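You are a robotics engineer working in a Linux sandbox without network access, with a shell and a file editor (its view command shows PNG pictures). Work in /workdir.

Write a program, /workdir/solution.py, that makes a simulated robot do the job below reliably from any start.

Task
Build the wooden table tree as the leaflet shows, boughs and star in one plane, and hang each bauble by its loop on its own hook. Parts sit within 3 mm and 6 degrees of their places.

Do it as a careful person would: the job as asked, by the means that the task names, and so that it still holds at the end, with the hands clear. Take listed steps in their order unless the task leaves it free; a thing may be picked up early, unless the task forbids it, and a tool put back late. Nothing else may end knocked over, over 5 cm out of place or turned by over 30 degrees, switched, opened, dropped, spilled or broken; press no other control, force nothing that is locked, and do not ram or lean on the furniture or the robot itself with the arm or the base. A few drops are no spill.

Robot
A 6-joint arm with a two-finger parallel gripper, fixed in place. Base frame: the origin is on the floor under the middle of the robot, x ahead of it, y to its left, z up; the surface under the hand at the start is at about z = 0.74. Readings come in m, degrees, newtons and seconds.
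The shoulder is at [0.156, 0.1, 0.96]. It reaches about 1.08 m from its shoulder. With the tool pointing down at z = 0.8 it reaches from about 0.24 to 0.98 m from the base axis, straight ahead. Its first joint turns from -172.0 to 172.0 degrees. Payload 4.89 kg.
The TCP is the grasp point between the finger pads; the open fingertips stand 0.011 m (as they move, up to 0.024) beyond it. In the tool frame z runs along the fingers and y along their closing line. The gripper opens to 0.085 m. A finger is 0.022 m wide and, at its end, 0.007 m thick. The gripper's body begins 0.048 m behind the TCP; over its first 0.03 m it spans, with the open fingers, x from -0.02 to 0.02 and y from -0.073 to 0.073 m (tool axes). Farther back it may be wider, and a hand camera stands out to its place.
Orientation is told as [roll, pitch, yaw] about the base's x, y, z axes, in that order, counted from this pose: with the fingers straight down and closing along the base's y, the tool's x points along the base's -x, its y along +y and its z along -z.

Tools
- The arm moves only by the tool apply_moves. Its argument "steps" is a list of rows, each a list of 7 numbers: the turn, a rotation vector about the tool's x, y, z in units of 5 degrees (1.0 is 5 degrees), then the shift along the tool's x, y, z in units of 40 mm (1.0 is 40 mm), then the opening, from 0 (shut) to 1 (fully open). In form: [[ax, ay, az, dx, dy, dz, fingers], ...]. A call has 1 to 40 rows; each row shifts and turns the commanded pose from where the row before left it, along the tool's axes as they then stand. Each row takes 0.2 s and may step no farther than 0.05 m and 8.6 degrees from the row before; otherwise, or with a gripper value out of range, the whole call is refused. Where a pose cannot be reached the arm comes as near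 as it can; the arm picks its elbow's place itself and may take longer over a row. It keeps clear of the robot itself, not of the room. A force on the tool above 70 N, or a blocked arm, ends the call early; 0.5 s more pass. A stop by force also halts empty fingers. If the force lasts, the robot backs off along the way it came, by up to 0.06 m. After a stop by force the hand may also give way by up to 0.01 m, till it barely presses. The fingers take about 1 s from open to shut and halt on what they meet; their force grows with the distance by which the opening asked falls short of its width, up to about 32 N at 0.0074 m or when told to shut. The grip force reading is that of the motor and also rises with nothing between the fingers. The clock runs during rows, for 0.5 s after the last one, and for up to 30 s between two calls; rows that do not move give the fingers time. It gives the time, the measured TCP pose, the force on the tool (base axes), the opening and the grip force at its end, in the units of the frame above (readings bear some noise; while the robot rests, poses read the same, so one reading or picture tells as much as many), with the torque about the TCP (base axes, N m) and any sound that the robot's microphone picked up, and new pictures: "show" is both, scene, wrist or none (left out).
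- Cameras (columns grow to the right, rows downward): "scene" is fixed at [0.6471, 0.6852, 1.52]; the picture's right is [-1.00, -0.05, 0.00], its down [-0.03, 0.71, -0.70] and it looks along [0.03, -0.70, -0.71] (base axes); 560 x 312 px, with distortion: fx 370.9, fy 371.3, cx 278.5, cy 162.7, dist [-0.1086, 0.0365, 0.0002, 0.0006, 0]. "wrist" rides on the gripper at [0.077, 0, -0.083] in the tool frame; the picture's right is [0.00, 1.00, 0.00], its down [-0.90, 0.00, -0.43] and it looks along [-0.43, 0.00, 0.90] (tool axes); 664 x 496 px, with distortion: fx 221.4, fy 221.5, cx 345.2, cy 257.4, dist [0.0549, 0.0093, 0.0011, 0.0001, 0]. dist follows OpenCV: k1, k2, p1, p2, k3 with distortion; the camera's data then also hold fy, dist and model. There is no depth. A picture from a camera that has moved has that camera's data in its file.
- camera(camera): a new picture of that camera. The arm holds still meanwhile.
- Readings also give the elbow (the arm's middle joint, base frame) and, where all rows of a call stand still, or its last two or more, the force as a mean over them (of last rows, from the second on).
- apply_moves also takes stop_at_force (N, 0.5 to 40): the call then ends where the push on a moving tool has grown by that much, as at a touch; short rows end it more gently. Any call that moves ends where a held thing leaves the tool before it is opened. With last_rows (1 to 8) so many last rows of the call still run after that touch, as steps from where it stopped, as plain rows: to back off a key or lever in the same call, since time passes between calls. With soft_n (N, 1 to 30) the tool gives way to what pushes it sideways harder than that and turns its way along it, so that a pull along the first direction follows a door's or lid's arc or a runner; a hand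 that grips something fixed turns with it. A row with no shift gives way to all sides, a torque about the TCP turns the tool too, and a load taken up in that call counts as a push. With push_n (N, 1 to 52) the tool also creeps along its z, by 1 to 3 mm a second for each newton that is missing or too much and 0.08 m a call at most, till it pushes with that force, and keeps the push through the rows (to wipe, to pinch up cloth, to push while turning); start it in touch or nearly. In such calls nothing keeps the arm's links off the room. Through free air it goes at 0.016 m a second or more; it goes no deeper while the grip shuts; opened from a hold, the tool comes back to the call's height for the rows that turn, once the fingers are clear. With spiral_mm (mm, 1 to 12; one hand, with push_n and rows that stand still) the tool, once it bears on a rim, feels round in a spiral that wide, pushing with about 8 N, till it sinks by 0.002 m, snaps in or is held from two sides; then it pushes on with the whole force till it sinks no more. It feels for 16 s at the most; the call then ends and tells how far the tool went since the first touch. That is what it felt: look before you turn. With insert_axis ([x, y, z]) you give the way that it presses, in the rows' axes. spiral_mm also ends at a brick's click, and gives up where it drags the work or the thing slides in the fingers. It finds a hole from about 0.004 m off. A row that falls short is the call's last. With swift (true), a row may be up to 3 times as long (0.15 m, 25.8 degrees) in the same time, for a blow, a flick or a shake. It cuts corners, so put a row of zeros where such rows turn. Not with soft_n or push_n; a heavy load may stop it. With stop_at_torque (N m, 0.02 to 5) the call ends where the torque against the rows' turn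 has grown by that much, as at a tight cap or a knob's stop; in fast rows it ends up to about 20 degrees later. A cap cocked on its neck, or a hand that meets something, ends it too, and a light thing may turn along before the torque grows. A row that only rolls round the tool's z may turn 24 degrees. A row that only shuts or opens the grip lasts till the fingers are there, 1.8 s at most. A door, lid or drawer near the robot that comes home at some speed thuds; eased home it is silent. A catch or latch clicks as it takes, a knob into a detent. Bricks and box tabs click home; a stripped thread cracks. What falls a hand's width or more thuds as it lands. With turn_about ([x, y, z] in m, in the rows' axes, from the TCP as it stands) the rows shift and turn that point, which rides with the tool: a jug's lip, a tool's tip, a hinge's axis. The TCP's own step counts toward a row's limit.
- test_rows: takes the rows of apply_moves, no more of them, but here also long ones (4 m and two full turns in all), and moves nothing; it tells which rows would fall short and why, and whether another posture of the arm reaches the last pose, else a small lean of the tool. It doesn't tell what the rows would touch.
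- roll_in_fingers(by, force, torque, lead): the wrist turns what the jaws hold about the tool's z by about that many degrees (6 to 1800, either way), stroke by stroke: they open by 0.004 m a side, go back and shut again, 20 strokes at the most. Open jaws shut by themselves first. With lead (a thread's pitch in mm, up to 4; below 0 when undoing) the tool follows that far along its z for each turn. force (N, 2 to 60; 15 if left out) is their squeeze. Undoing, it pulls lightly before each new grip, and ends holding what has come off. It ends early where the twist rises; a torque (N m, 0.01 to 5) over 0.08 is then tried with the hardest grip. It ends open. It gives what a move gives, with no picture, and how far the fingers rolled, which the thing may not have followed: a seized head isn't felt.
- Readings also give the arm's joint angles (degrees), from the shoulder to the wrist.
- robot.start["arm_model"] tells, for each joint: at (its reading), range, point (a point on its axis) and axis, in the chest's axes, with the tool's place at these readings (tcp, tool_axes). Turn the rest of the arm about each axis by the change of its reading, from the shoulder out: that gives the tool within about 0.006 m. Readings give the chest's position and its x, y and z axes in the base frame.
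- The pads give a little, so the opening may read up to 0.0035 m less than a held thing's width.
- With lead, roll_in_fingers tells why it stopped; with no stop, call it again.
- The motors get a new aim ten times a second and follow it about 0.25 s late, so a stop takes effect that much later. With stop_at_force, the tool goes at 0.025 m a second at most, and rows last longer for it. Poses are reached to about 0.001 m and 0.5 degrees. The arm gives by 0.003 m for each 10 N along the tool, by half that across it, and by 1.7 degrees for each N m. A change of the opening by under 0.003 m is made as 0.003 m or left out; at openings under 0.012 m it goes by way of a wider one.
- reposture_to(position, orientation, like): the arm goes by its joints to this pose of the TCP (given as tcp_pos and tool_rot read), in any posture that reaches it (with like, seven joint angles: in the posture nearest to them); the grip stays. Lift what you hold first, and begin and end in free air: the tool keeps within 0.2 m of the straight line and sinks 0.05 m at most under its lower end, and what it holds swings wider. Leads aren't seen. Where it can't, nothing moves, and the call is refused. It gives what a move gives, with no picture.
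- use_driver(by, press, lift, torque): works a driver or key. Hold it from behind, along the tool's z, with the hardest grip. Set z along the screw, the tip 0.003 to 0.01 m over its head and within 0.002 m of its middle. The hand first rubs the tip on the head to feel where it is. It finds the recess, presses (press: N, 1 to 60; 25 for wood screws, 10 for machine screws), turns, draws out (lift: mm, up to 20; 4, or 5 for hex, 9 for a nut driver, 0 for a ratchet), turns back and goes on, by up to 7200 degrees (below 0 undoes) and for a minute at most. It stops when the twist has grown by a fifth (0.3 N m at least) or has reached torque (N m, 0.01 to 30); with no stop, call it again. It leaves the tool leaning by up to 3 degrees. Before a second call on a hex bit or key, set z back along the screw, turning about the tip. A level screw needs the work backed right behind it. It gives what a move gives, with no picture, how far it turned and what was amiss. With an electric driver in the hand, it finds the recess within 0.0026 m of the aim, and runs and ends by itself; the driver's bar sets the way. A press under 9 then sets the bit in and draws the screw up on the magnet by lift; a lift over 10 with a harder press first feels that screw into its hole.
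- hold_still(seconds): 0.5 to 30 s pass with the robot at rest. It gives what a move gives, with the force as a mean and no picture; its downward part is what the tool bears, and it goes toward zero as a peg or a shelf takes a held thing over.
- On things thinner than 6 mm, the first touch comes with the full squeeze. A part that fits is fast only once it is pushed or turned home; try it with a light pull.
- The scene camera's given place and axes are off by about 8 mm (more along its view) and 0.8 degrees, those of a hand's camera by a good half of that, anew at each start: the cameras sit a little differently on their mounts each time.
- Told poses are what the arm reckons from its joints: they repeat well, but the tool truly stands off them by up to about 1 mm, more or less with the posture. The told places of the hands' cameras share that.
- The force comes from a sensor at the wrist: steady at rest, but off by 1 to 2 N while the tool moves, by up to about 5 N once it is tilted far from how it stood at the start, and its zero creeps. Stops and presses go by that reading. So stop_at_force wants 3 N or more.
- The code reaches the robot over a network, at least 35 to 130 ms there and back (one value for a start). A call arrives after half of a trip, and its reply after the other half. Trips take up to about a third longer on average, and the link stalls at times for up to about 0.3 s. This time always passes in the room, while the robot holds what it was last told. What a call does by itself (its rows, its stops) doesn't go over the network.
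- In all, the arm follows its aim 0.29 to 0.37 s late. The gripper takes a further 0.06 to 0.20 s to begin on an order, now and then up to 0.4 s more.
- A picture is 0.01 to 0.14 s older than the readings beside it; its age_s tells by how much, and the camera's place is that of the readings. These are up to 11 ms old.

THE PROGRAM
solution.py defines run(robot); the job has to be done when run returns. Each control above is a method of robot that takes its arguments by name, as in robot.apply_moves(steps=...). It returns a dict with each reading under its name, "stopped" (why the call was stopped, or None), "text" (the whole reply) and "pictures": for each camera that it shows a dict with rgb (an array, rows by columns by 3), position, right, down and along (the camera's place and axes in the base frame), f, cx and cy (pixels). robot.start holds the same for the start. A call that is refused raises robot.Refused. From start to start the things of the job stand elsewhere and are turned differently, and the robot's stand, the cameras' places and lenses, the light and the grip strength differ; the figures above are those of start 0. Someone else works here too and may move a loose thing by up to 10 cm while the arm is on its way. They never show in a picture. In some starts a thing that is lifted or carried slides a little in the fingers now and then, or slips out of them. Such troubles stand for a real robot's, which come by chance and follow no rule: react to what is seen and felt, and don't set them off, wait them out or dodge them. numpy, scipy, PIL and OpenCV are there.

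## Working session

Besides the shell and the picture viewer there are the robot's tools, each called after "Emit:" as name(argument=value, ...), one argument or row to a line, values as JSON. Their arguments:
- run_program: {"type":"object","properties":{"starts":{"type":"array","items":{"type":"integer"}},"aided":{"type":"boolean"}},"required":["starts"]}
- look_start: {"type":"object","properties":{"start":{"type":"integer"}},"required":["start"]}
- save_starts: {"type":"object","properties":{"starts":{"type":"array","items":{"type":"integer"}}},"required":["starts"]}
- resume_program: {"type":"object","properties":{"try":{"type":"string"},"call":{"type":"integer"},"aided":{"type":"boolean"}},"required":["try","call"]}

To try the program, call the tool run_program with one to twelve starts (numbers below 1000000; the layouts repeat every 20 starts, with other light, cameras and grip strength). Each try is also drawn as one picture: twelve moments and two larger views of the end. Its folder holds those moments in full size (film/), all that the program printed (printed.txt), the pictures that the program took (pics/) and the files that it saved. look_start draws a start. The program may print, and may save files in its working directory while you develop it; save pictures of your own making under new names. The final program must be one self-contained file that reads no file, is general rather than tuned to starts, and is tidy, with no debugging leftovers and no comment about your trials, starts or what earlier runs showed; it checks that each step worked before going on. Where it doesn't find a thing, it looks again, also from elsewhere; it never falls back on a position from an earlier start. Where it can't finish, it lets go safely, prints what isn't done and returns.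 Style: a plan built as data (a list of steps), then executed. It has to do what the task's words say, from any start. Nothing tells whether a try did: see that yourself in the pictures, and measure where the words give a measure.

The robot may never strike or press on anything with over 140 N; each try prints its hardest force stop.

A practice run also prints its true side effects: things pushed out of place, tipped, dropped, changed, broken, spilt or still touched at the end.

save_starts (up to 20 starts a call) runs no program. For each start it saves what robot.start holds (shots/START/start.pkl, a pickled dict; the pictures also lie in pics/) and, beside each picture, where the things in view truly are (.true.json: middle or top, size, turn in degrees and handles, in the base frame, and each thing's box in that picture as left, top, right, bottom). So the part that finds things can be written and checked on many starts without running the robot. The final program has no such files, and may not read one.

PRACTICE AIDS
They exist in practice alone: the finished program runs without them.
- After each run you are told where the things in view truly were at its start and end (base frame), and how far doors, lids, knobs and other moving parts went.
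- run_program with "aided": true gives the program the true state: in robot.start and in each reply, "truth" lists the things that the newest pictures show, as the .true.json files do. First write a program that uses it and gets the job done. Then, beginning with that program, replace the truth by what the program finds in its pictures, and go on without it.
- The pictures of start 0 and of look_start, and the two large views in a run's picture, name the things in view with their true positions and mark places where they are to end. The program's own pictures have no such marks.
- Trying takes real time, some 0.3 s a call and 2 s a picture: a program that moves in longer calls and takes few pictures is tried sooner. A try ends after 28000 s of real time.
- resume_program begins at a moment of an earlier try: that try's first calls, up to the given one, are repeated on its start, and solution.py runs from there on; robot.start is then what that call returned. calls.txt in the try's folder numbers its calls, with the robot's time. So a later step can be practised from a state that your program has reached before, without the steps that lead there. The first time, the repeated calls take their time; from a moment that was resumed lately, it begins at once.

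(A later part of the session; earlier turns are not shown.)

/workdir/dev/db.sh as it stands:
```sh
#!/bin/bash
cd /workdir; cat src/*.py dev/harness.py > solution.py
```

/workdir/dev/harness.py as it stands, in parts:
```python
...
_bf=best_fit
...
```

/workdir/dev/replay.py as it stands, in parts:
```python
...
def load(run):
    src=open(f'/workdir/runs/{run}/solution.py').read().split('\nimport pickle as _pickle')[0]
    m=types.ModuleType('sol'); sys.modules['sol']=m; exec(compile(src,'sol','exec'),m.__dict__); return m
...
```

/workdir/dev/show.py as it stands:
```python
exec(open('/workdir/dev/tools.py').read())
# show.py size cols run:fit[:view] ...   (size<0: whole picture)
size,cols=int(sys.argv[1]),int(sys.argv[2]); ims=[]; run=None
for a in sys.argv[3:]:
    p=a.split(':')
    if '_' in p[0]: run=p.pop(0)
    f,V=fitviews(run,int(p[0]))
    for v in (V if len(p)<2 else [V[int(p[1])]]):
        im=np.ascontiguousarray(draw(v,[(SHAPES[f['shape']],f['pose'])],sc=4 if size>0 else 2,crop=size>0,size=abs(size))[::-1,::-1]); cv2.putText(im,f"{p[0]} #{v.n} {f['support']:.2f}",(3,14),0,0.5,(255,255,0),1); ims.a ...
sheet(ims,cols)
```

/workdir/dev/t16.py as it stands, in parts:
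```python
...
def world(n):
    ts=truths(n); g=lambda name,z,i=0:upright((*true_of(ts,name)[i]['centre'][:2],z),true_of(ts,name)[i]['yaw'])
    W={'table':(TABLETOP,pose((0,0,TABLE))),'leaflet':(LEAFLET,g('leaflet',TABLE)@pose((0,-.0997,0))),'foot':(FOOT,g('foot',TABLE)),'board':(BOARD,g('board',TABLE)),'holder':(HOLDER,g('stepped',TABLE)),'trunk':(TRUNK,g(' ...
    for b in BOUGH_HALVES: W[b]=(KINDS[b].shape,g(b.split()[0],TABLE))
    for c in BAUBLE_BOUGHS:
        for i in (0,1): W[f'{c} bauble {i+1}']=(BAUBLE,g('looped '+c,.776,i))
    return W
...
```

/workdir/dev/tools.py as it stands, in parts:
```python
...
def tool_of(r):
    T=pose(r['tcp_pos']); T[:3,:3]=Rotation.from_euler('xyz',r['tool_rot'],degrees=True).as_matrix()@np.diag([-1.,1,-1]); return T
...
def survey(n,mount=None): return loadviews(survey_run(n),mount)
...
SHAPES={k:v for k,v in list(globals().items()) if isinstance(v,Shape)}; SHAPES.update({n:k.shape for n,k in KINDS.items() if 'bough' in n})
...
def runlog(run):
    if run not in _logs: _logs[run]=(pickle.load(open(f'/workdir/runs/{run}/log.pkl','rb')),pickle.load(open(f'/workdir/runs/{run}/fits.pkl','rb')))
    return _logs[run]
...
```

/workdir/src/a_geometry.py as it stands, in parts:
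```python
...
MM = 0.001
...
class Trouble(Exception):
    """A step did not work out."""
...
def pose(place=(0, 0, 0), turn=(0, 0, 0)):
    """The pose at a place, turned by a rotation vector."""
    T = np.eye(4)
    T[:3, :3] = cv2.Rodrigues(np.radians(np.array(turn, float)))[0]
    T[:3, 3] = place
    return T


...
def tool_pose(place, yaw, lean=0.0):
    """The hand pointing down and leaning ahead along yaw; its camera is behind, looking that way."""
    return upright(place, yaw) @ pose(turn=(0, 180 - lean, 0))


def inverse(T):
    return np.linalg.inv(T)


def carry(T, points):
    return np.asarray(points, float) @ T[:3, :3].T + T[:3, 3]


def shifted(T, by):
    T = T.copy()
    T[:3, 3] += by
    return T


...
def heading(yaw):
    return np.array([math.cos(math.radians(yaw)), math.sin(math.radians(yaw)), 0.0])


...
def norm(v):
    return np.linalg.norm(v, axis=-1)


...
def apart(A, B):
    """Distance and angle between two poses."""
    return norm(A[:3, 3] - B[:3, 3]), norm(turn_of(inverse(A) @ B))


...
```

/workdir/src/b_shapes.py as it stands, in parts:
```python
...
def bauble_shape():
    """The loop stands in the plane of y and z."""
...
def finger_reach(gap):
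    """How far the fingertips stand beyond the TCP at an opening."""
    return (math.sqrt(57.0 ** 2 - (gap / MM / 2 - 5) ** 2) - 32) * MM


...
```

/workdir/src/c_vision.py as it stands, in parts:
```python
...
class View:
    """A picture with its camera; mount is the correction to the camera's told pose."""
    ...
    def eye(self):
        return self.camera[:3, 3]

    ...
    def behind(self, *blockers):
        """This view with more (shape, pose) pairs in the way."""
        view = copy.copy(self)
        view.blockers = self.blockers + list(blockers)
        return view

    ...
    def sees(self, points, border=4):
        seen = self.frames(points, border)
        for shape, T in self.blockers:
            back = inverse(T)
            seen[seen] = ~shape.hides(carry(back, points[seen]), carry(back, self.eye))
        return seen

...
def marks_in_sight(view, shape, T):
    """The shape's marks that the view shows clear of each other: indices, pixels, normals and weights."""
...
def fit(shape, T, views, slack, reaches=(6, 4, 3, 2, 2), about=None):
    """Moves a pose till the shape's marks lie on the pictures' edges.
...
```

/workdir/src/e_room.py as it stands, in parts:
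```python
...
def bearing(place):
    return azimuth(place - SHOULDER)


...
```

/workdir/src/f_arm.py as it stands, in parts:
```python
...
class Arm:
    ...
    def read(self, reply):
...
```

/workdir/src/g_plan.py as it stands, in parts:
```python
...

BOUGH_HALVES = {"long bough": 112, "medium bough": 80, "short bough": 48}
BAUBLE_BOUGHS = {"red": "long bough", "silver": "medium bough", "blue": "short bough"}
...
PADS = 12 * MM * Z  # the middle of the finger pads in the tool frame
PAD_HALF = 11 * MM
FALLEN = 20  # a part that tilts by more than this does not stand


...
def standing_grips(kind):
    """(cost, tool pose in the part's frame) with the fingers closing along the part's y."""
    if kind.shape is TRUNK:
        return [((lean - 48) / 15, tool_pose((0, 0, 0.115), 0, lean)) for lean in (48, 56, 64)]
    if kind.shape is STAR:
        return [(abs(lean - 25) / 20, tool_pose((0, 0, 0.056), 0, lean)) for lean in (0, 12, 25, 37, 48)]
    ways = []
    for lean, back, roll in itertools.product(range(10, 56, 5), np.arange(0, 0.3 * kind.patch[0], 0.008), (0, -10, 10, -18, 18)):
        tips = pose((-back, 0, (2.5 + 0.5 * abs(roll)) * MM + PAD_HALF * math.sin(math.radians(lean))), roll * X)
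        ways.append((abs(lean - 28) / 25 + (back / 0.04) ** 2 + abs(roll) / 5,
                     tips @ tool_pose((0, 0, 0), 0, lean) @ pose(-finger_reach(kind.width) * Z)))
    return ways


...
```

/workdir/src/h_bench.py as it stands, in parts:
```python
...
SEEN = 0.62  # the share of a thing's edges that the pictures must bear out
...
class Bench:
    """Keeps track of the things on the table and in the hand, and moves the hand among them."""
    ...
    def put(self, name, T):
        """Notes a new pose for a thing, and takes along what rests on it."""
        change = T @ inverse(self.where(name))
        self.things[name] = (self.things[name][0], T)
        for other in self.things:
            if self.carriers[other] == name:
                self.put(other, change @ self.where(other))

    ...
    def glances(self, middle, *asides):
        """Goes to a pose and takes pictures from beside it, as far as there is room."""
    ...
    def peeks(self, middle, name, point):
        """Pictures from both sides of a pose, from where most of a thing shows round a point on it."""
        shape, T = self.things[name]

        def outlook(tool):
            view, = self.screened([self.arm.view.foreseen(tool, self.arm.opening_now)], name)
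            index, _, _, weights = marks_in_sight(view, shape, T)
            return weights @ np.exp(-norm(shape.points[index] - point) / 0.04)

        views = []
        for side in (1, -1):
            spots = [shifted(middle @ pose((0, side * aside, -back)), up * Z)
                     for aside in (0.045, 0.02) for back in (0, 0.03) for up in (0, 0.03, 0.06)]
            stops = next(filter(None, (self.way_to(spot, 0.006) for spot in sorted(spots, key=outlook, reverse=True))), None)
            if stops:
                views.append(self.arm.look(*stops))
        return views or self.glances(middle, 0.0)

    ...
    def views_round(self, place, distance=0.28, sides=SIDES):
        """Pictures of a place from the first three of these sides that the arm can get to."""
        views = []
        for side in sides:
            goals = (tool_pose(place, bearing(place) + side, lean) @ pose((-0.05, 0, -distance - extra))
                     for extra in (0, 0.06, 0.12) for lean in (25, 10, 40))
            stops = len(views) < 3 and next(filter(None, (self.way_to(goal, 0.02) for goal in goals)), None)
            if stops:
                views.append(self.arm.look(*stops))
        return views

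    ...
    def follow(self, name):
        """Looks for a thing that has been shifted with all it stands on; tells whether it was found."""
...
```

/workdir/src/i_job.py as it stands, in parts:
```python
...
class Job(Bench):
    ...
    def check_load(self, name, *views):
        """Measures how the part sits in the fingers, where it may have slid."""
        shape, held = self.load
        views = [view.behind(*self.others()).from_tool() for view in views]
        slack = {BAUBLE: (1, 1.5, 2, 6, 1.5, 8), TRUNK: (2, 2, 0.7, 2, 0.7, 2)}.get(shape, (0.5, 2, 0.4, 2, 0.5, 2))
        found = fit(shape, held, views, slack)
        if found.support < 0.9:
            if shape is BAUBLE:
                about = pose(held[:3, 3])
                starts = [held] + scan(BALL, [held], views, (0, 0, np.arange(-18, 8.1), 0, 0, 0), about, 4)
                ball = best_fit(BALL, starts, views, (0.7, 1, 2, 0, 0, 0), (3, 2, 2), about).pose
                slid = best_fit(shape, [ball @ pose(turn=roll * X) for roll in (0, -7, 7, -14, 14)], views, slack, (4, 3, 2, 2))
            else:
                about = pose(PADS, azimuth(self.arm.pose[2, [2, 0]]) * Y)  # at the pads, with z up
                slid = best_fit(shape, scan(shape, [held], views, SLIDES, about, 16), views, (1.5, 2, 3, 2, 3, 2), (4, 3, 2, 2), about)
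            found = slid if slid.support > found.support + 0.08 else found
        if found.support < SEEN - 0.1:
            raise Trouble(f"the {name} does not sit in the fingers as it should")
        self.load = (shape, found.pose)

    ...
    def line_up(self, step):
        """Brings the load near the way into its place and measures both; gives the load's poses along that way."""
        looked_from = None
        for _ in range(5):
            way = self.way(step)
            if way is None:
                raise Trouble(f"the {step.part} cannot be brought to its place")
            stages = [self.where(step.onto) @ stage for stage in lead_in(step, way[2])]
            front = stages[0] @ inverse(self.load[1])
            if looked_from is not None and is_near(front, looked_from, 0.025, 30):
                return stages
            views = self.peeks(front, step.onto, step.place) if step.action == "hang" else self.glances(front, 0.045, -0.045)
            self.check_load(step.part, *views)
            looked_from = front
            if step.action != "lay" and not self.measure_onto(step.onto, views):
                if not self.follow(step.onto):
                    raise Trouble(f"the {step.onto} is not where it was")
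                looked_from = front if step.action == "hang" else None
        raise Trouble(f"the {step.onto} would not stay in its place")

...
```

View /workdir/v/b.png

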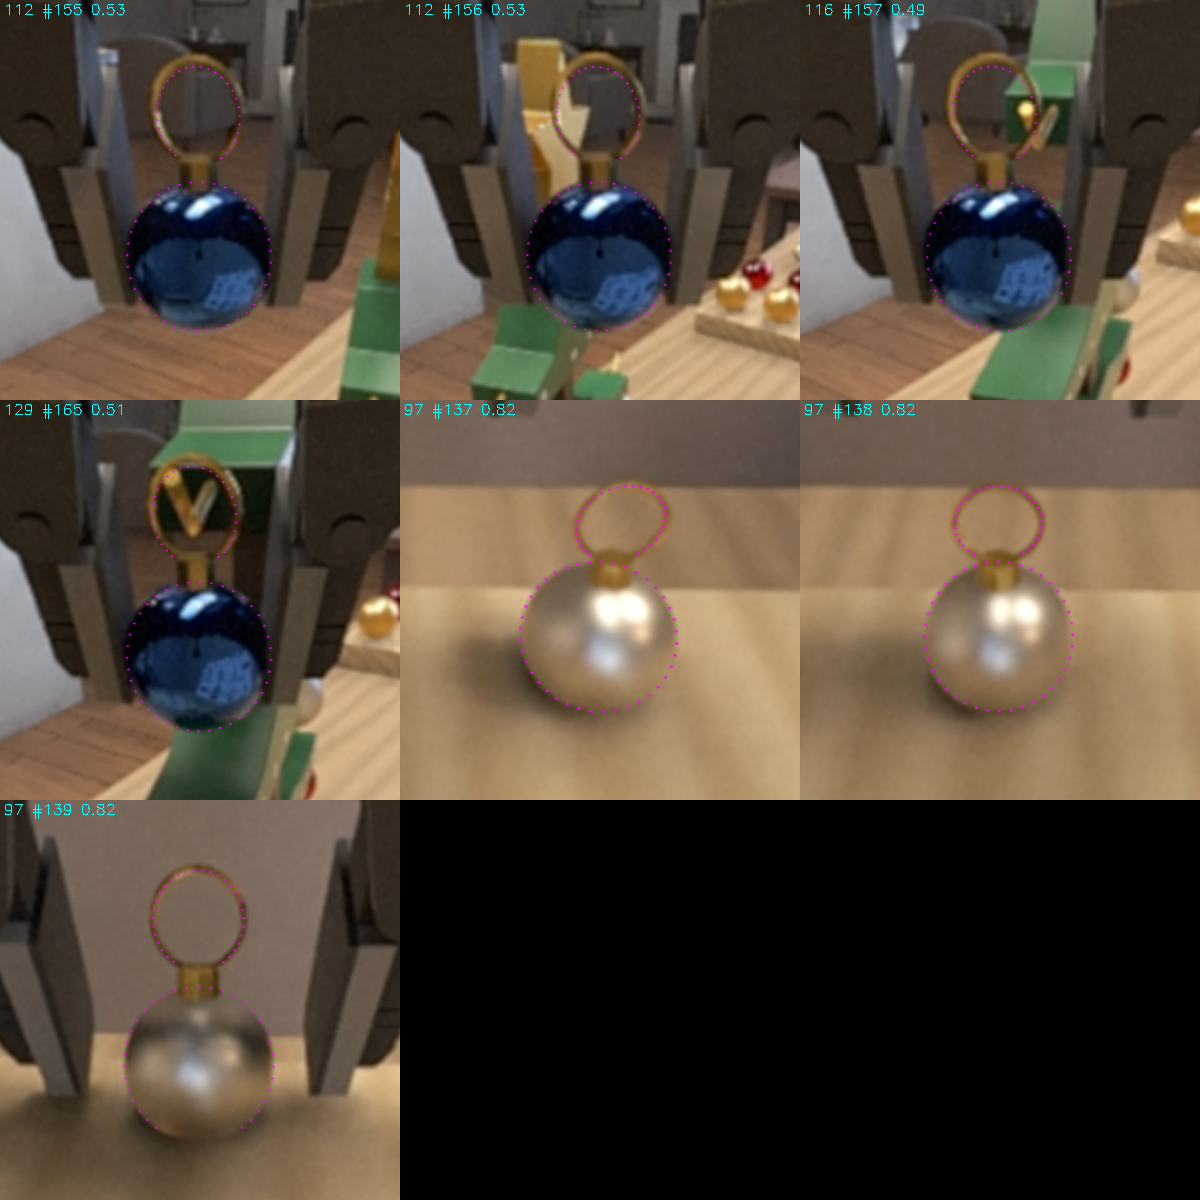

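View /workdir/v/a.png

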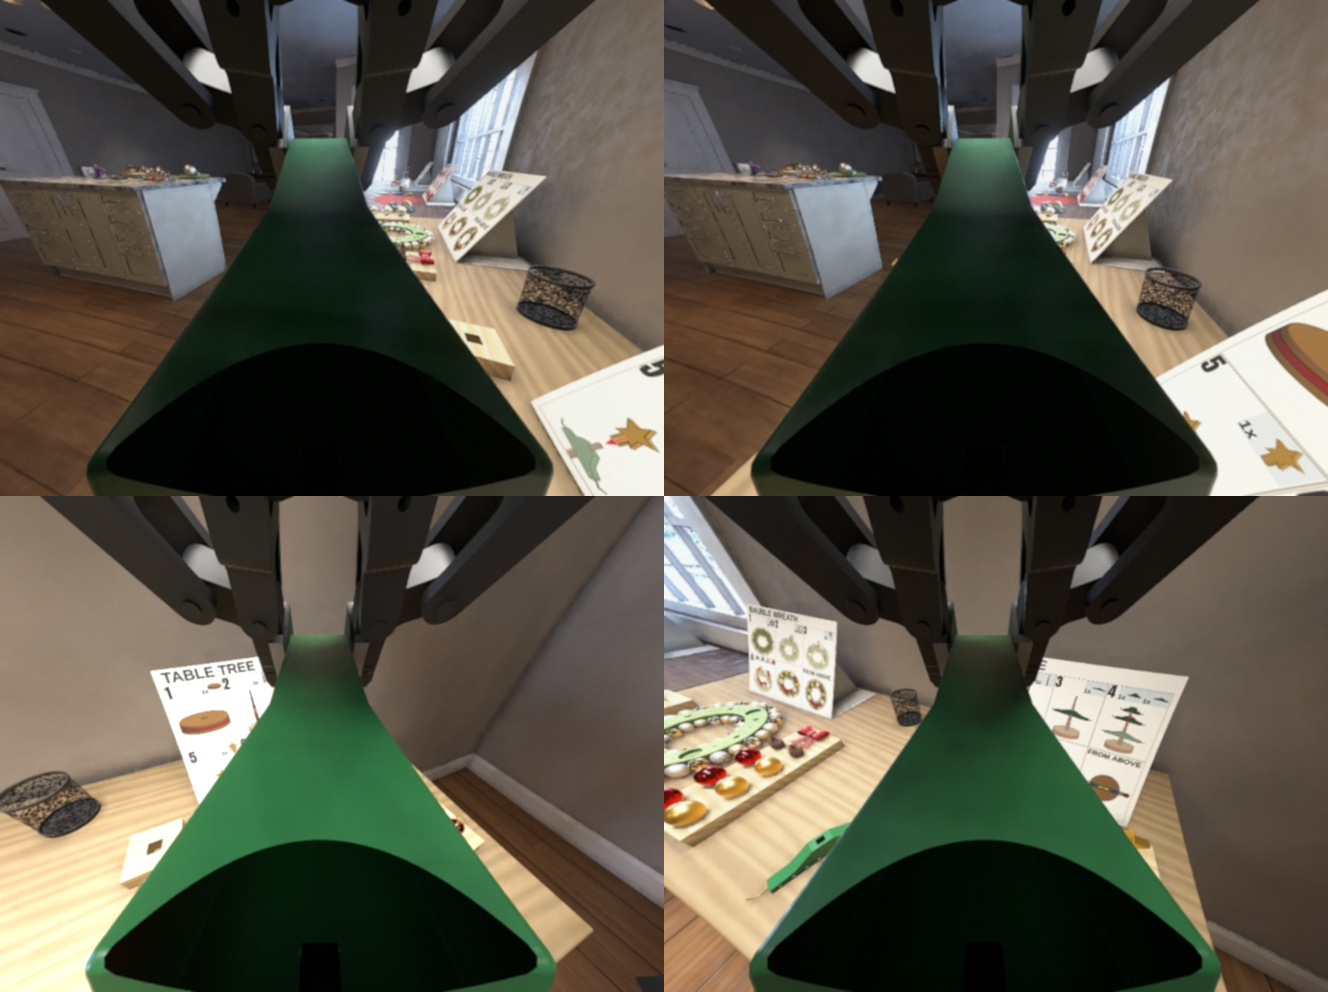

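```bash
cd /workdir && cat dev/t33.py dev/t36.py dev/t37.py; python - <<'E'
exec(open('/workdir/dev/tools.py').read())
L,F=runlog('021_start33')
for n in range(148,172):
    r=L[n]
    for t in r.get('truth',[]):
        if 'looped blue' in t['name'] and r.get('pictures'):
            T=tool_of(r); c=carry(inverse(T),np.array(t['centre']))*1000
            if norm(c)<70: print(n,c,r['finger_gap'],{k:v for k,v in t.items() if k not in('box','name')})
E
```

```text
exec(open('/workdir/dev/tools.py').read())
# true in-hand poses over time (centre in the tool frame, tilt, yaw) for each grasp, shown only where it changed
for run in sys.argv[1:]:
    L=pickle.load(open(f'/workdir/runs/{run}/log.pkl','rb')); first=None; last=None
    for r in L:
        held=r['call']=='apply_moves' and r['args']['steps'][-1][6]==0 and r['finger_gap']>0.005
        if not held:
            if r.get('pictures') and 'truth' in r: prev=r
            first=None; continue
        if not r.get('pictures'): continue
        T=tool_of(r); pad=carry(T,PADS)
        key={0.024:'bough',0.016:'trunk',0.014:'star',0.028:'bauble'}; w=min(key,key=lambda k:abs(k-r['finger_gap']-.0002))
        pick=lambda r,pad:min([t for t in r['truth'] if key[w] in t['name'] and 'board' not in t['name'] and 'block' not in t['name']] or [None],key=lambda t:0 if t is None else norm(np.array(t['centre'])-pad))
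        t=pick(r,pad)
        if t is None or norm(np.array(t['centre'])-pad)>0.06: continue
        if first is None:
            T0=tool_of(prev); t0=pick(prev,carry(T0,PADS)); first=last=(carry(inverse(T0),t0['centre'])*1000,t0['tilt'])
        c=carry(inverse(T),t['centre'])*1000
        if norm(c-last[0])>2.4: print(run,r['n'],t['name'],'d tool',(c-first[0]).round(1),'d world',(T[:3,:3]@(c-first[0])).round(1),'tilt',t['tilt'],'lean %.0f'%(180-tilt_of(T)),'was lean %.0f'%(180-tilt_of(T0))); last=(c,t['tilt'])
exec(open('/workdir/dev/tools.py').read())
# all in-hand bauble fits, with truth
C=[]
for run in sorted(os.path.basename(p) for p in glob.glob('/workdir/runs/01[579]_start*')):
    L,F=runlog(run)
    for i,f in enumerate(F):
        if f['shape']=='BAUBLE' and tuple(f['slack'][:2])==(.3,1.5):
            n=f['views'][-1][0]; tool=tool_of(L[n]); cen=carry(tool@f['pose'],.0094*Z)
            tr=min([t for t in L[n]['truth'] if 'bauble' in t['name']],key=lambda t:norm(np.array(t['centre'])-cen))
            # the pose at grasp: the last take fit before
            j=max(k for k in range(i) if F[k]['shape']=='BAUBLE' and tuple(F[k]['slack'][:2])==(4,4) and len(F[k]['views'])==3)
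            held=squared(KINDS['red bauble 1'],inverse(tool_of(L[F[j]['views'][-1][0]]))@F[j]['pose'])
            V=[]
            for m,cam,bl in f['views']:
                V.append((dict(L[m]['pictures']['wrist']),tool_of(L[m]),L[m]['finger_gap'],cam,bl))
            C.append(dict(run=run,i=i,n=n,tool=tool,truth=tr,held=held,old=f['pose'],sup=f['support'],V=V))
    _logs.clear()
pickle.dump(C,open('/tmp/inhand.pkl','wb')); print(len(C))
for c in C:
    t=carry(inverse(c['tool']),c['truth']['centre']); d=(t-carry(c['held'],.0094*Z))*1000; e=(t-carry(c['old'],.0094*Z))*1000
    if norm(d)>3.5 or norm(e)>2.5 or c['sup']<.62: print(c['run'],c['i'],c['n'],c['truth']['name'],'slide',d.round(1),'err',e.round(1),'sup %.2f'%c['sup'],c['truth']['tilt'])
print({t['name'] for n in range(20) for t in truths(n)})
exec(open('/workdir/dev/tools.py').read())
import time
C=pickle.load(open('/tmp/inhand.pkl','rb'))
def vs(c):
    V=[]
    for pic,tool,gap,cam,bl in c['V']:
        v=View(pic,None,tool,gap); v.camera=cam; v.blockers=[(v.blockers[0][0],np.eye(4))]; V.append(v.behind(*[(SHAPES[s],P) for s,P in bl if s]))
    return V
BALL=Shape(BALL_RADIUS)
def new(held,views):
    about=inverse(held)@pose(held[:3,3])
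    ball=best_fit(BALL,[held,*scan(BALL,held,views,([0],[0],np.arange(-18,8.1),[0],[0],[0]),about,4)],views,(float(sys.argv[2]),1,2,0,0,0),(3,2,2),about)
    starts=[ball.pose@pose(turn=roll*X) for roll in (0,-8,8,-16,16)]
    return ball,best_fit(BAUBLE,starts,views,(0.3,1,1,6,float(sys.argv[3]),8),(4,3,2,2))
if __name__=='__main__':
  E=[];t0=time.time()
  for k,c in enumerate(C):
    if k%int(sys.argv[1]) and c['sup']>.63: continue
    ball,f=new(c['held'],vs(c))
    t=carry(inverse(c['tool']),c['truth']['centre']); d=(t-carry(c['held'],.0094*Z))*1000; e=(t-carry(c['old'],.0094*Z))*1000; e2=(t-carry(f.pose,.0094*Z))*1000
    E.append((norm(e),norm(e2),c['sup'],f.support))
    if norm(d)>3.5 or norm(e2)>2.5 or f.support<.62: print(k,c['run'],c['truth']['name'][7:10],'slide',d.round(1),'old',e.round(1),'%.2f'%c['sup'],'new',e2.round(1),'%.2f %.2f'%(ball.support,f.support),'ball',(carry(inverse(c['held']),ball.pose[:3,3])*1000).round(1),turn_of(inverse(c['held'])@f.pose).round(0),'tilt %.0f/%d'%(tilt_of(c['tool']@f.pose),c['truth']['tilt']))
  print(len(E),np.median(E,0),time.time()-t0)
150 [25.35 -0.39 53.13] 0.0423 {'centre': [0.084, -0.488, 0.785], 'size': [0.028, 0.028, 0.047], 'yaw': 180.0, 'tilt': 0, 'foot_top_z': [0.762, 0.809]}
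151 [ 0.89 -0.24  9.75] 0.0423 {'centre': [0.084, -0.488, 0.785], 'size': [0.028, 0.028, 0.047], 'yaw': 180.0, 'tilt': 0, 'foot_top_z': [0.762, 0.809]}
151 [-49.35 -15.87  38.58] 0.0423 {'centre': [0.024, -0.488, 0.785], 'size': [0.028, 0.028, 0.047], 'yaw': 180.0, 'tilt': 0, 'foot_top_z': [0.762, 0.809]}
155 [0.37 0.57 5.36] 0.0276 {'centre': [0.147, -0.504, 1.042], 'size': [0.028, 0.028, 0.047], 'yaw': 19.0, 'tilt': 1, 'foot_top_z': [1.018, 1.066]}
156 [-0.25  0.53  5.15] 0.0276 {'centre': [0.197, -0.58, 1.043], 'size': [0.028, 0.028, 0.047], 'yaw': 19.0, 'tilt': 2, 'foot_top_z': [1.018, 1.067]}
157 [1.09 0.51 5.51] 0.0276 {'centre': [0.183, -0.535, 0.954], 'size': [0.028, 0.028, 0.047], 'yaw': 20.0, 'tilt': 1, 'foot_top_z': [0.931, 0.978]}
159 [-0.1   0.54  5.41] 0.0276 {'centre': [0.146, -0.506, 1.04], 'size': [0.028, 0.028, 0.047], 'yaw': 20.0, 'tilt': 1, 'foot_top_z': [1.016, 1.064]}
160 [0.49 0.54 5.41] 0.0276 {'centre': [0.197, -0.581, 1.039], 'size': [0.028, 0.028, 0.047], 'yaw': 20.0, 'tilt': 1, 'foot_top_z': [1.015, 1.063]}
162 [0.04 0.61 5.91] 0.0276 {'centre': [0.146, -0.506, 1.039], 'size': [0.028, 0.028, 0.047], 'yaw': 20.0, 'tilt': 1, 'foot_top_z': [1.015, 1.063]}
163 [0.27 0.82 5.66] 0.0276 {'centre': [0.197, -0.58, 1.04], 'size': [0.028, 0.028, 0.047], 'yaw': 20.0, 'tilt': 1, 'foot_top_z': [1.016, 1.064]}
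164 [0.6  0.23 6.01] 0.0276 {'centre': [0.184, -0.534, 0.953], 'size': [0.028, 0.028, 0.047], 'yaw': 19.0, 'tilt': 2, 'foot_top_z': [0.929, 0.978]}
165 [0.26 0.59 5.47] 0.0276 {'centre': [0.215, -0.523, 0.946], 'size': [0.028, 0.028, 0.047], 'yaw': 18.0, 'tilt': 1, 'foot_top_z': [0.922, 0.97]}
169 [0.19 1.01 5.26] 0.0276 {'centre': [0.16, -0.495, 1.015], 'size': [0.028, 0.028, 0.047], 'yaw': 18.0, 'tilt': 1, 'foot_top_z': [0.991, 1.038]}
170 [ 0.35 -0.12  5.87] 0.0276 {'centre': [0.196, -0.581, 1.038], 'size': [0.028, 0.028, 0.047], 'yaw': 18.0, 'tilt': 1, 'foot_top_z': [1.014, 1.062]}
171 [0.86 0.83 5.89] 0.0276 {'centre': [0.184, -0.533, 0.953], 'size': [0.028, 0.028, 0.047], 'yaw': 16.0, 'tilt': 1, 'foot_top_z': [0.93, 0.977]}
```

```bash
cd /workdir && python dev/show.py 500 3 021_start33:114 113:0 106 104 100:0; grep -n "fit1\(0[0-9]\)" runs/021_start33/trace.txt | cut -c1-150
```

```text
339:  fit100 BAUBLE v2 sup 0.69 moved [-0.08 -0.16  0.1 ] [ 2.5  -0.05 -0.56] -> [ 4.3  -0.29 17.27] yaw 179.91 up [-28.91  -2.64]
341:  fit101 medium bough v2 sup 0.88 moved [ 1.58  0.94 -0.05] [-0.53 -0.72  0.23] -> [ 273.29 -504.32  892.46] yaw -161.58 up [-0.    0.11]
344:  fit102 BAUBLE v1 sup 0.80 moved [-0.01 -0.13  0.14] [ 0.77  0.04 -0.11] -> [ 4.16 -0.38 17.25] yaw 179.93 up [-28.94  -3.54]
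345:  fit103 BALL v1 sup 0.83 moved [ 0.13 -0.11  0.02] [ 0. -0.  0.] -> [ 4.11 -0.36 17.42] yaw 179.80 up [-28.93  -2.77]
346:  fit104 BAUBLE v1 sup 0.83 moved [-0.07 -0.02  0.1 ] [ 0.8   0.05 -0.07] -> [ 4.12 -0.38 17.31] yaw 179.88 up [-28.95  -3.57]
349:  fit105 BAUBLE v1 sup 0.77 moved [0.04 0.06 0.26] [-0.31  0.11 -0.29] -> [ 4.   -0.34 17.04] yaw -179.74 up [-29.05  -3.22]
350:  fit106 BALL v1 sup 0.83 moved [-0.04  0.05  0.26] [-0. -0.  0.] -> [ 4.06 -0.34 17.01] yaw 179.93 up [-28.94  -3.54]
351:  fit107 BAUBLE v1 sup 0.77 moved [0.04 0.01 0.01] [-0.31  0.11 -0.29] -> [ 4.02 -0.34 17.02] yaw -179.75 up [-29.05  -3.23]
357:  fit108 BAUBLE v1 sup 0.80 moved [-0.13  0.43 -0.8 ] [1.1  0.63 0.08] -> [ 361.31 -475.52  865.21] yaw -161.49 up [-0.95  0.95]
363:  fit109 BAUBLE v2 sup 0.93 moved [ 0.64 -0.38  0.07] [-0.28  0.66  0.14] -> [  82.8  -488.54  776.07] yaw -179.95 up [-0.66 -0.28]
```

View /workdir/v/a.png

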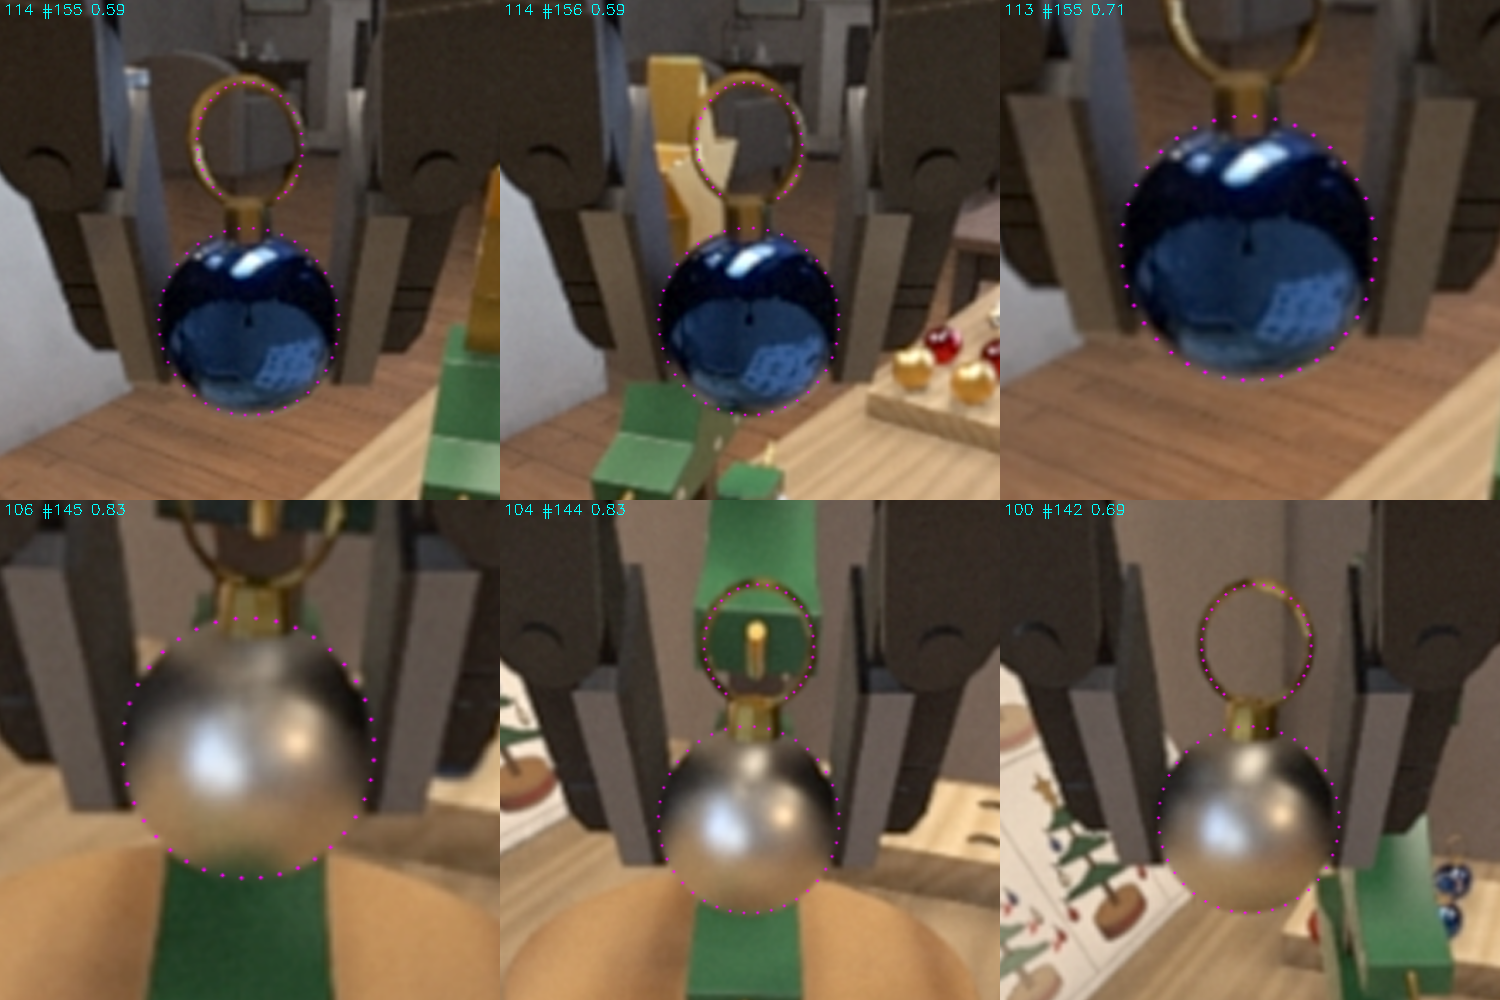

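```bash
cd /workdir
ls -la /tmp/inhand.pkl; cat > dev/t38.py <<'E'
exec(open('/workdir/dev/tools.py').read())
C=pickle.load(open('/tmp/inhand.pkl','rb'))[::4]
def vs(c):
    V=[]
    for pic,tool,gap,cam,bl in c['V']:
        v=View(pic,None,tool,gap); v.camera=cam; v.blockers=[(v.blockers[0][0],np.eye(4))]; V.append(v.behind(*[(SHAPES[s],P) for s,P in bl if s]))
    return V
VS=[vs(c) for c in C]
print(len(C))
for ball,lr,lh in [(14,7.5,24.8),(13.85,7.5,24.8),(13.7,7.5,24.8),(13.55,7.5,24.8),(13.7,7.65,24.8),(13.7,7.8,24.8),(13.7,7.65,25.1),(13.7,7.5,25.1),(13.7,7.65,24.5),(13.7,7.8,25.1)]:
    BALL_RADIUS,LOOP_RADIUS,LOOP_HEIGHT=ball*MM,lr*MM,lh*MM; S=bauble_shape(); S.solids=[p+np.array([0,0,0,(14-ball)*MM]) for p in S.solids]
    E=[]
    for c,V in zip(C,VS):
        f=fit(S,c['old'],V,(1,1.5,2,6,1.5,8)); t=carry(inverse(c['tool']),c['truth']['centre'])
        E.append((f.support,*((t-carry(f.pose,.0094*Z))*1000)))
    E=np.array(E); print(ball,lr,lh,'sup %.3f p10 %.2f'%(E[:,0].mean(),np.percentile(E[:,0],10)),np.median(E[:,1:],0),np.median(np.abs(E[:,1:]),0))
E
python dev/t38.py
```

```text
-rw-r--r-- 1 agent agent 253919466 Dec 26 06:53 /tmp/inhand.pkl
42
14 7.5 24.8 sup 0.774 p10 0.70 [ 0.29  0.08 -0.19] [0.51 0.43 0.53]
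13.85 7.5 24.8 sup 0.783 p10 0.68 [0.02 0.11 0.1 ] [0.5  0.45 0.38]
13.7 7.5 24.8 sup 0.756 p10 0.64 [-0.18  0.14  0.3 ] [0.5  0.43 0.59]
13.55 7.5 24.8 sup 0.678 p10 0.57 [-0.25  0.12  0.25] [0.49 0.43 0.68]
13.7 7.65 24.8 sup 0.739 p10 0.62 [-0.1   0.1   0.13] [0.43 0.41 0.52]
13.7 7.8 24.8 sup 0.678 p10 0.60 [-0.08  0.07  0.11] [0.46 0.41 0.55]
13.7 7.65 25.1 sup 0.707 p10 0.62 [-0.09  0.1   0.03] [0.47 0.43 0.58]
13.7 7.5 25.1 sup 0.736 p10 0.62 [-0.15  0.14  0.05] [0.44 0.41 0.55]
13.7 7.65 24.5 sup 0.725 p10 0.61 [-0.13  0.11  0.38] [0.48 0.43 0.63]
13.7 7.8 25.1 sup 0.652 p10 0.56 [-0.12  0.06 -0.  ] [0.44 0.41 0.59]
```

```bash
cd /workdir && python - <<'E'
import re
def sub(f,a,b,n=1):
    s=open(f).read(); assert s.count(a)>=1,(f,a); open(f,'w').write(s.replace(a,b,n))
open('dev/ed.py','w').write('''def sub(f,a,b):
    f='/workdir/src/'+[x for x in sorted(__import__('os').listdir('/workdir/src')) if x.startswith(f)][0]
    s=open(f).read(); assert s.count(a)==1,(f,a,s.count(a)); open(f,'w').write(s.replace(a,b))
''')
exec(open('dev/ed.py').read())
sub('i_','if found.support < SEEN - 0.1:\n            raise Trouble(f"the {name} does not sit','if found.support < SEEN - 0.18:\n            raise Trouble(f"the {name} does not sit')
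sub('g_','''        ways.append((abs(lean - 28) / 25 + (back / 0.04) ** 2 + abs(roll) / 5,
                     tips @ tool_pose((0, 0, 0), 0, lean) @ pose(-finger_reach(kind.width) * Z)))
''','''        tool = tips @ tool_pose((0, 0, 0), 0, lean) @ pose(-finger_reach(kind.width) * Z)
        crowding = max(0.05 - norm(kind.shape.points - carry(tool, CAMERA)).min(), 0) / 0.02
        ways.append((abs(lean - 28) / 25 + (back / 0.04) ** 2 + abs(roll) / 5 + crowding, tool))
''')
sub('g_','PAD_HALF = 11 * MM\n','PAD_HALF = 11 * MM\nCAMERA = np.array([77, 0, -83]) * MM\n')
E
(python dev/t16.py 0 & python dev/t16.py 1; wait) | sort -n | cut -c1-150
```

```text
 0 90  0.1(48) 0.8(30,-44) 1.3(30,-20) 0.2(30,-12) 0.1(25) 0.2(30) 0.2(30) 0.2(30) 0.2(30) 0.2(30) 0.2(30) 2.5s
 1  0  0.0(48) 0.8(30,44) 0.5(35,30) 0.2(30,12) 0.0(25) 0.9(20) 0.4(30) 0.4(30) 0.2(30) 0.4(30) 0.2(30) 3.0s
 2  0  0.0(48) 0.8(30,44) 0.5(35,30) 0.1(30,12) 0.1(25) 0.8(20) 0.2(30) 0.2(30) 0.2(30) 0.2(30) 0.2(30) 2.8s
 3 90  0.0(48) 2.7(36,-38) 0.5(35,30) 0.1(30,12) 0.0(25) 0.2(30) 3.2(25) 0.2(30) 0.5(25) 0.2(30) 0.3(25) 10.9s
 4 90  0.0(48) 0.8(30,-44) 0.5(35,30) 0.1(30,12) 0.1(25) 0.2(30) 0.2(30) 0.2(30) 0.2(30) 0.2(30) 0.2(30) 2.3s
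 5  0  0.0(48) 0.8(30,44) 0.5(35,30) 0.1(30,-12) 0.1(25) 0.6(20) 0.3(30) 0.3(25) 0.3(30) 0.2(30) 0.3(30) 2.5s
 6 90  0.0(48) 0.7(30,44) 0.5(35,-30) 0.1(30,12) 0.0(25) 0.6(25) 0.3(25) 0.5(30) 0.2(30) 0.5(30) 0.2(30) 2.4s
 7 90  0.0(48) 0.8(30,-44) 0.5(35,30) 0.2(30,-12) 0.1(25) 0.4(30) 0.2(30) 0.4(30) 0.2(30) 0.2(30) 0.2(30) 3.0s
 8  0  0.0(48) 0.8(30,44) 0.5(35,30) 0.1(30,12) 0.0(25) 0.2(30) 1.9(45) 0.2(30) 0.3(30) 0.2(30) 0.2(30) 4.5s
 9 90  0.0(48) 0.7(30,44) 0.5(35,30) 0.1(30,12) 0.0(25) 2.4(25) 0.2(30) 0.3(30) 0.2(30) 0.3(30) 0.2(30) 7.5s
10 90  0.0(48) 0.8(30,44) 0.5(35,-30) 0.2(30,-12) 0.1(25) 1.4(35) 0.7(30) 0.3(30) 0.2(30) 0.3(30) 0.2(30) 6.2s
11 90  0.0(48) 0.8(30,44) 0.5(35,30) 0.1(30,-12) 0.1(25) 0.8(30) 0.2(30) 0.2(30) 0.2(30) 0.2(30) 0.2(30) 3.1s
12 90  0.0(48) 0.8(30,44) 0.5(35,30) 0.1(30,12) 0.1(25) 0.3(25) 0.2(30) 0.3(30) 0.2(30) 0.3(30) 0.2(30) 2.3s
13  0  0.0(48) 0.8(30,-44) 0.5(35,30) 0.2(30,20) 1.3(0) 0.5(25) 0.2(30) 0.2(30) 0.2(30) 1.3(30) 0.2(30) 2.6s
14  0  0.0(48) 0.8(30,44) 0.5(35,-30) 0.2(30,20) 0.1(25) 0.2(30) 0.2(30) 0.2(30) 0.2(30) 0.2(30) 0.2(30) 2.5s
15 90  0.0(48) 0.8(30,-44) 0.5(35,-30) 2.2(31,12) 0.1(25) 0.5(30) 0.2(30) 0.5(30) 0.2(30) 0.2(30) 0.2(30) 2.5s
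16 90  0.0(48) 0.8(30,-44) 0.5(35,30) 0.1(30,12) 0.0(25) 0.2(30) 0.9(30) 0.2(30) 0.2(30) 0.2(30) 0.2(30) 2.5s
17  0  0.0(48) 0.8(30,44) 0.7(40,24) 0.1(30,-12) 0.1(25) 0.2(30) 0.2(30) 0.2(30) 0.2(30) 0.3(30) 0.3(30) 2.1s
18 90  0.0(48) 0.8(30,44) 0.5(35,30) 0.2(30,-12) 0.1(25) 0.8(30) 0.2(30) 0.5(30) 0.2(30) 0.3(30) 0.2(30) 2.8s
19  0  0.0(48) 0.8(30,44) 0.5(35,30) 0.1(30,-12) 0.1(25) 0.6(35) 0.2(30) 0.5(25) 0.2(30) 0.3(30) 0.2(30) 2.7s
```

```bash
cd /workdir && python - <<'E'
exec(open('dev/ed.py').read())
sub('h_','''            index, _, _, weights = marks_in_sight(view, shape, T)
            return weights @ np.exp(-norm(shape.points[index] - point) / 0.04)
''','''            index, _, _, weights = marks_in_sight(view, shape, T)
            return weights @ np.exp(-norm(shape.points[index] - point) / 0.04 - max(apart(middle, tool)[0], 0.045) / 0.12)
''')
sub('h_','for aside in (0.045, 0.02) for back','for aside in (0.045, 0.02, 0.075) for back')
sub('h_','''            goals = (tool_pose(place, bearing(place) + side, lean) @ pose((-0.05, 0, -distance - extra))
                     for extra in (0, 0.06, 0.12) for lean in (25, 10, 40))
''','''            goals = (tool_pose(place, bearing(place) + side, lean) @ pose((-0.05, aside, -distance - extra))
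                     for extra in (0, 0.06, 0.12) for lean in (25, 10, 40) for aside in ((0.12, -0.12) if self.load else (0,)))
''')
sub('h_','"""Pictures of a place from the first three of these sides that the arm can get to."""','"""Pictures of a place from the first three of these sides that the arm can get to, looking past the load."""')
sub('i_','''views = self.peeks(front, step.onto, step.place) if step.action == "hang" else self.glances(front, 0.045, -0.045)''','''views = self.peeks(front, step.onto, (*step.place[:2], step.top))''')
E
cat > dev/t39.py <<'E'
exec(open('/workdir/dev/tools.py').read())
exec(open('/workdir/dev/t16.py').read().split("if __name__")[0].split('\n',1)[1])
M=pickle.load(open('/workdir/dev/mounts.pkl','rb')); rng=np.random.default_rng(int(sys.argv[1]))
class A: pass
for n in range(int(sys.argv[1]),20,2):
    V=survey(n,M[n][0]); W=world(n); out=f'{n:2d} '
    for name in ('foot','long bough','medium bough','short bough','board','holder'):
        b=Bench.__new__(Bench); b.things=dict(W); b.carriers=collections.defaultdict(lambda:'table'); b.load=None
        for k in W:
            if 'bauble' in k or k=='star': b.carriers[k]='board'
        b.carriers['trunk']='holder'
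        T=W[name][1]; c=T[:3,3]
        good=sorted([v for v in V if v.sees(c[None]+[[0,0,.02]],60)[0]],key=lambda v:norm(v.eye-c))[:3]
        b.views_round=lambda *a,**k: good
        b.put(name,shifted(T@pose(turn=rng.uniform(-10,10)*Z),rng.uniform(.05,.1)*heading(rng.uniform(0,360))))
        t0=time.time(); _bf=best_fit
        def best_fit(*a,**k):
            global last; last=_bf(*a,**k); return last
        ok=b.follow(name); best_fit=_bf
        d=norm(last.pose[:3,3]-c)*1000
        out+=f"| {name[:4]} v{len(good)} {np.mean([norm(v.eye-c) for v in good]):.2f} {last.support:.2f} {d:3.0f}{'' if ok and d<5 else ' XX'} {time.time()-t0:.0f}s "
    print(out,flush=True)
E
(python dev/t39.py 0 & python dev/t39.py 1; wait) 2>&1 | sort -n | cut -c1-220
```

```text
 0 | foot v3 0.45 0.94   0 3s | long v3 0.62 0.90   1 6s | medi v3 0.53 0.94   0 6s | shor v3 0.49 0.95   0 5s | boar v3 0.43 0.92   1 4s | hold v3 0.53 0.89   1 7s 
 1 | foot v3 0.44 0.97   1 3s | long v3 0.72 0.93   1 8s | medi v3 0.60 0.96   1 5s | shor v3 0.53 0.94   1 6s | boar v3 0.47 0.92   1 6s | hold v3 0.50 0.94   1 4s 
 2 | foot v3 0.42 0.95   0 2s | long v3 0.55 0.93   1 6s | medi v3 0.55 0.97   1 3s | shor v3 0.50 0.96   1 5s | boar v3 0.40 0.93   1 4s | hold v3 0.47 0.90   1 5s 
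 3 | foot v3 0.43 0.95   1 3s | long v3 0.56 0.92   2 7s | medi v3 0.56 0.96   1 7s | shor v3 0.52 0.93   1 6s | boar v3 0.48 0.87   1 4s | hold v3 0.46 0.93   0 6s 
 4 | foot v3 0.45 0.91   1 3s | long v3 0.59 0.91   1 7s | medi v3 0.55 0.97   1 6s | shor v3 0.51 0.94   1 4s | boar v3 0.45 0.83   2 4s | hold v3 0.50 0.89   1 6s 
 5 | foot v3 0.45 0.96   0 2s | long v3 0.58 0.92   1 8s | medi v3 0.58 0.96   2 5s | shor v3 0.52 0.95   1 5s | boar v3 0.43 0.85   1 4s | hold v3 0.48 0.92   0 6s 
 6 | foot v3 0.43 0.96   1 2s | long v3 0.62 0.94   1 7s | medi v3 0.55 0.97   1 6s | shor v3 0.52 0.97   0 5s | boar v3 0.44 0.92   1 4s | hold v3 0.47 0.90   1 6s 
 7 | foot v3 0.43 0.95   1 2s | long v3 0.63 0.91   2 7s | medi v3 0.56 0.98   1 6s | shor v3 0.50 0.96   1 4s | boar v3 0.43 0.90   0 4s | hold v3 0.53 0.83   1 7s 
 8 | foot v3 0.42 0.92   2 2s | long v3 0.57 0.88   2 7s | medi v3 0.53 0.94   1 6s | shor v3 0.47 0.92   1 5s | boar v3 0.46 0.80   1 4s | hold v3 0.55 0.81   1 8s 
 9 | foot v3 0.44 0.97   1 2s | long v3 0.55 0.89   1 7s | medi v3 0.51 0.96   2 6s | shor v3 0.49 0.93   2 5s | boar v3 0.43 0.80   1 4s | hold v3 0.44 0.89   1 6s 
10 | foot v3 0.44 0.97   1 3s | long v3 0.60 0.92   1 6s | medi v3 0.55 0.93   2 5s | shor v3 0.48 0.95   1 4s | boar v3 0.49 0.87   1 4s | hold v3 0.51 0.89   2 6s 
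11 | foot v3 0.43 0.96   2 2s | long v3 0.57 0.92   1 9s | medi v3 0.53 0.96   1 5s | shor v3 0.50 0.92   1 4s | boar v3 0.46 0.87   2 4s | hold v3 0.48 0.89   1 6s 
12 | foot v3 0.43 0.95   2 3s | long v3 0.58 0.93   1 7s | medi v3 0.54 0.97   2 6s | shor v3 0.52 0.97   2 3s | boar v3 0.43 0.90   1 5s | hold v3 0.53 0.89   2 5s 
13 | foot v3 0.41 0.96   1 3s | long v3 0.52 0.92   1 7s | medi v3 0.49 0.94   1 5s | shor v3 0.47 0.95   1 4s | boar v3 0.42 0.87   1 4s | hold v3 0.51 0.85   1 7s 
14 | foot v3 0.45 0.95   1 3s | long v3 0.62 0.94   1 7s | medi v3 0.59 0.96   1 5s | shor v3 0.46 0.93   1 3s | boar v3 0.48 0.88   0 5s | hold v3 0.47 0.94   1 6s 
15 | foot v3 0.45 0.96   1 3s | long v3 0.55 0.92   1 6s | medi v3 0.53 0.95   2 6s | shor v3 0.47 0.96   1 4s | boar v3 0.46 0.89   1 6s | hold v3 0.51 0.91   1 5s 
16 | foot v3 0.44 0.94   1 3s | long v3 0.60 0.87   1 6s | medi v3 0.54 0.96   2 6s | shor v3 0.51 0.92   2 5s | boar v3 0.46 0.82   1 5s | hold v3 0.46 0.91   2 6s 
17 | foot v3 0.43 0.97   1 2s | long v3 0.54 0.91   1 7s | medi v3 0.50 0.93   1 6s | shor v3 0.47 0.96   1 5s | boar v3 0.44 0.92   1 5s | hold v3 0.48 0.92   1 7s 
18 | foot v3 0.43 0.96   1 2s | long v3 0.54 0.94   1 8s | medi v3 0.54 0.96   0 5s | shor v3 0.52 0.96   0 5s | boar v3 0.42 0.85   1 3s | hold v3 0.46 0.87   0 5s 
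19 | foot v3 0.43 0.93   2 2s | long v3 0.59 0.89   2 8s | medi v3 0.53 0.94   2 3s | shor v3 0.49 0.95   2 3s | boar v3 0.51 0.81   1 3s | hold v3 0.48 0.86   1 5s 
```

```bash
cd /workdir && bash dev/db.sh && python -c "import solution" && rm -f trace.txt
```

```text
(no output)
```

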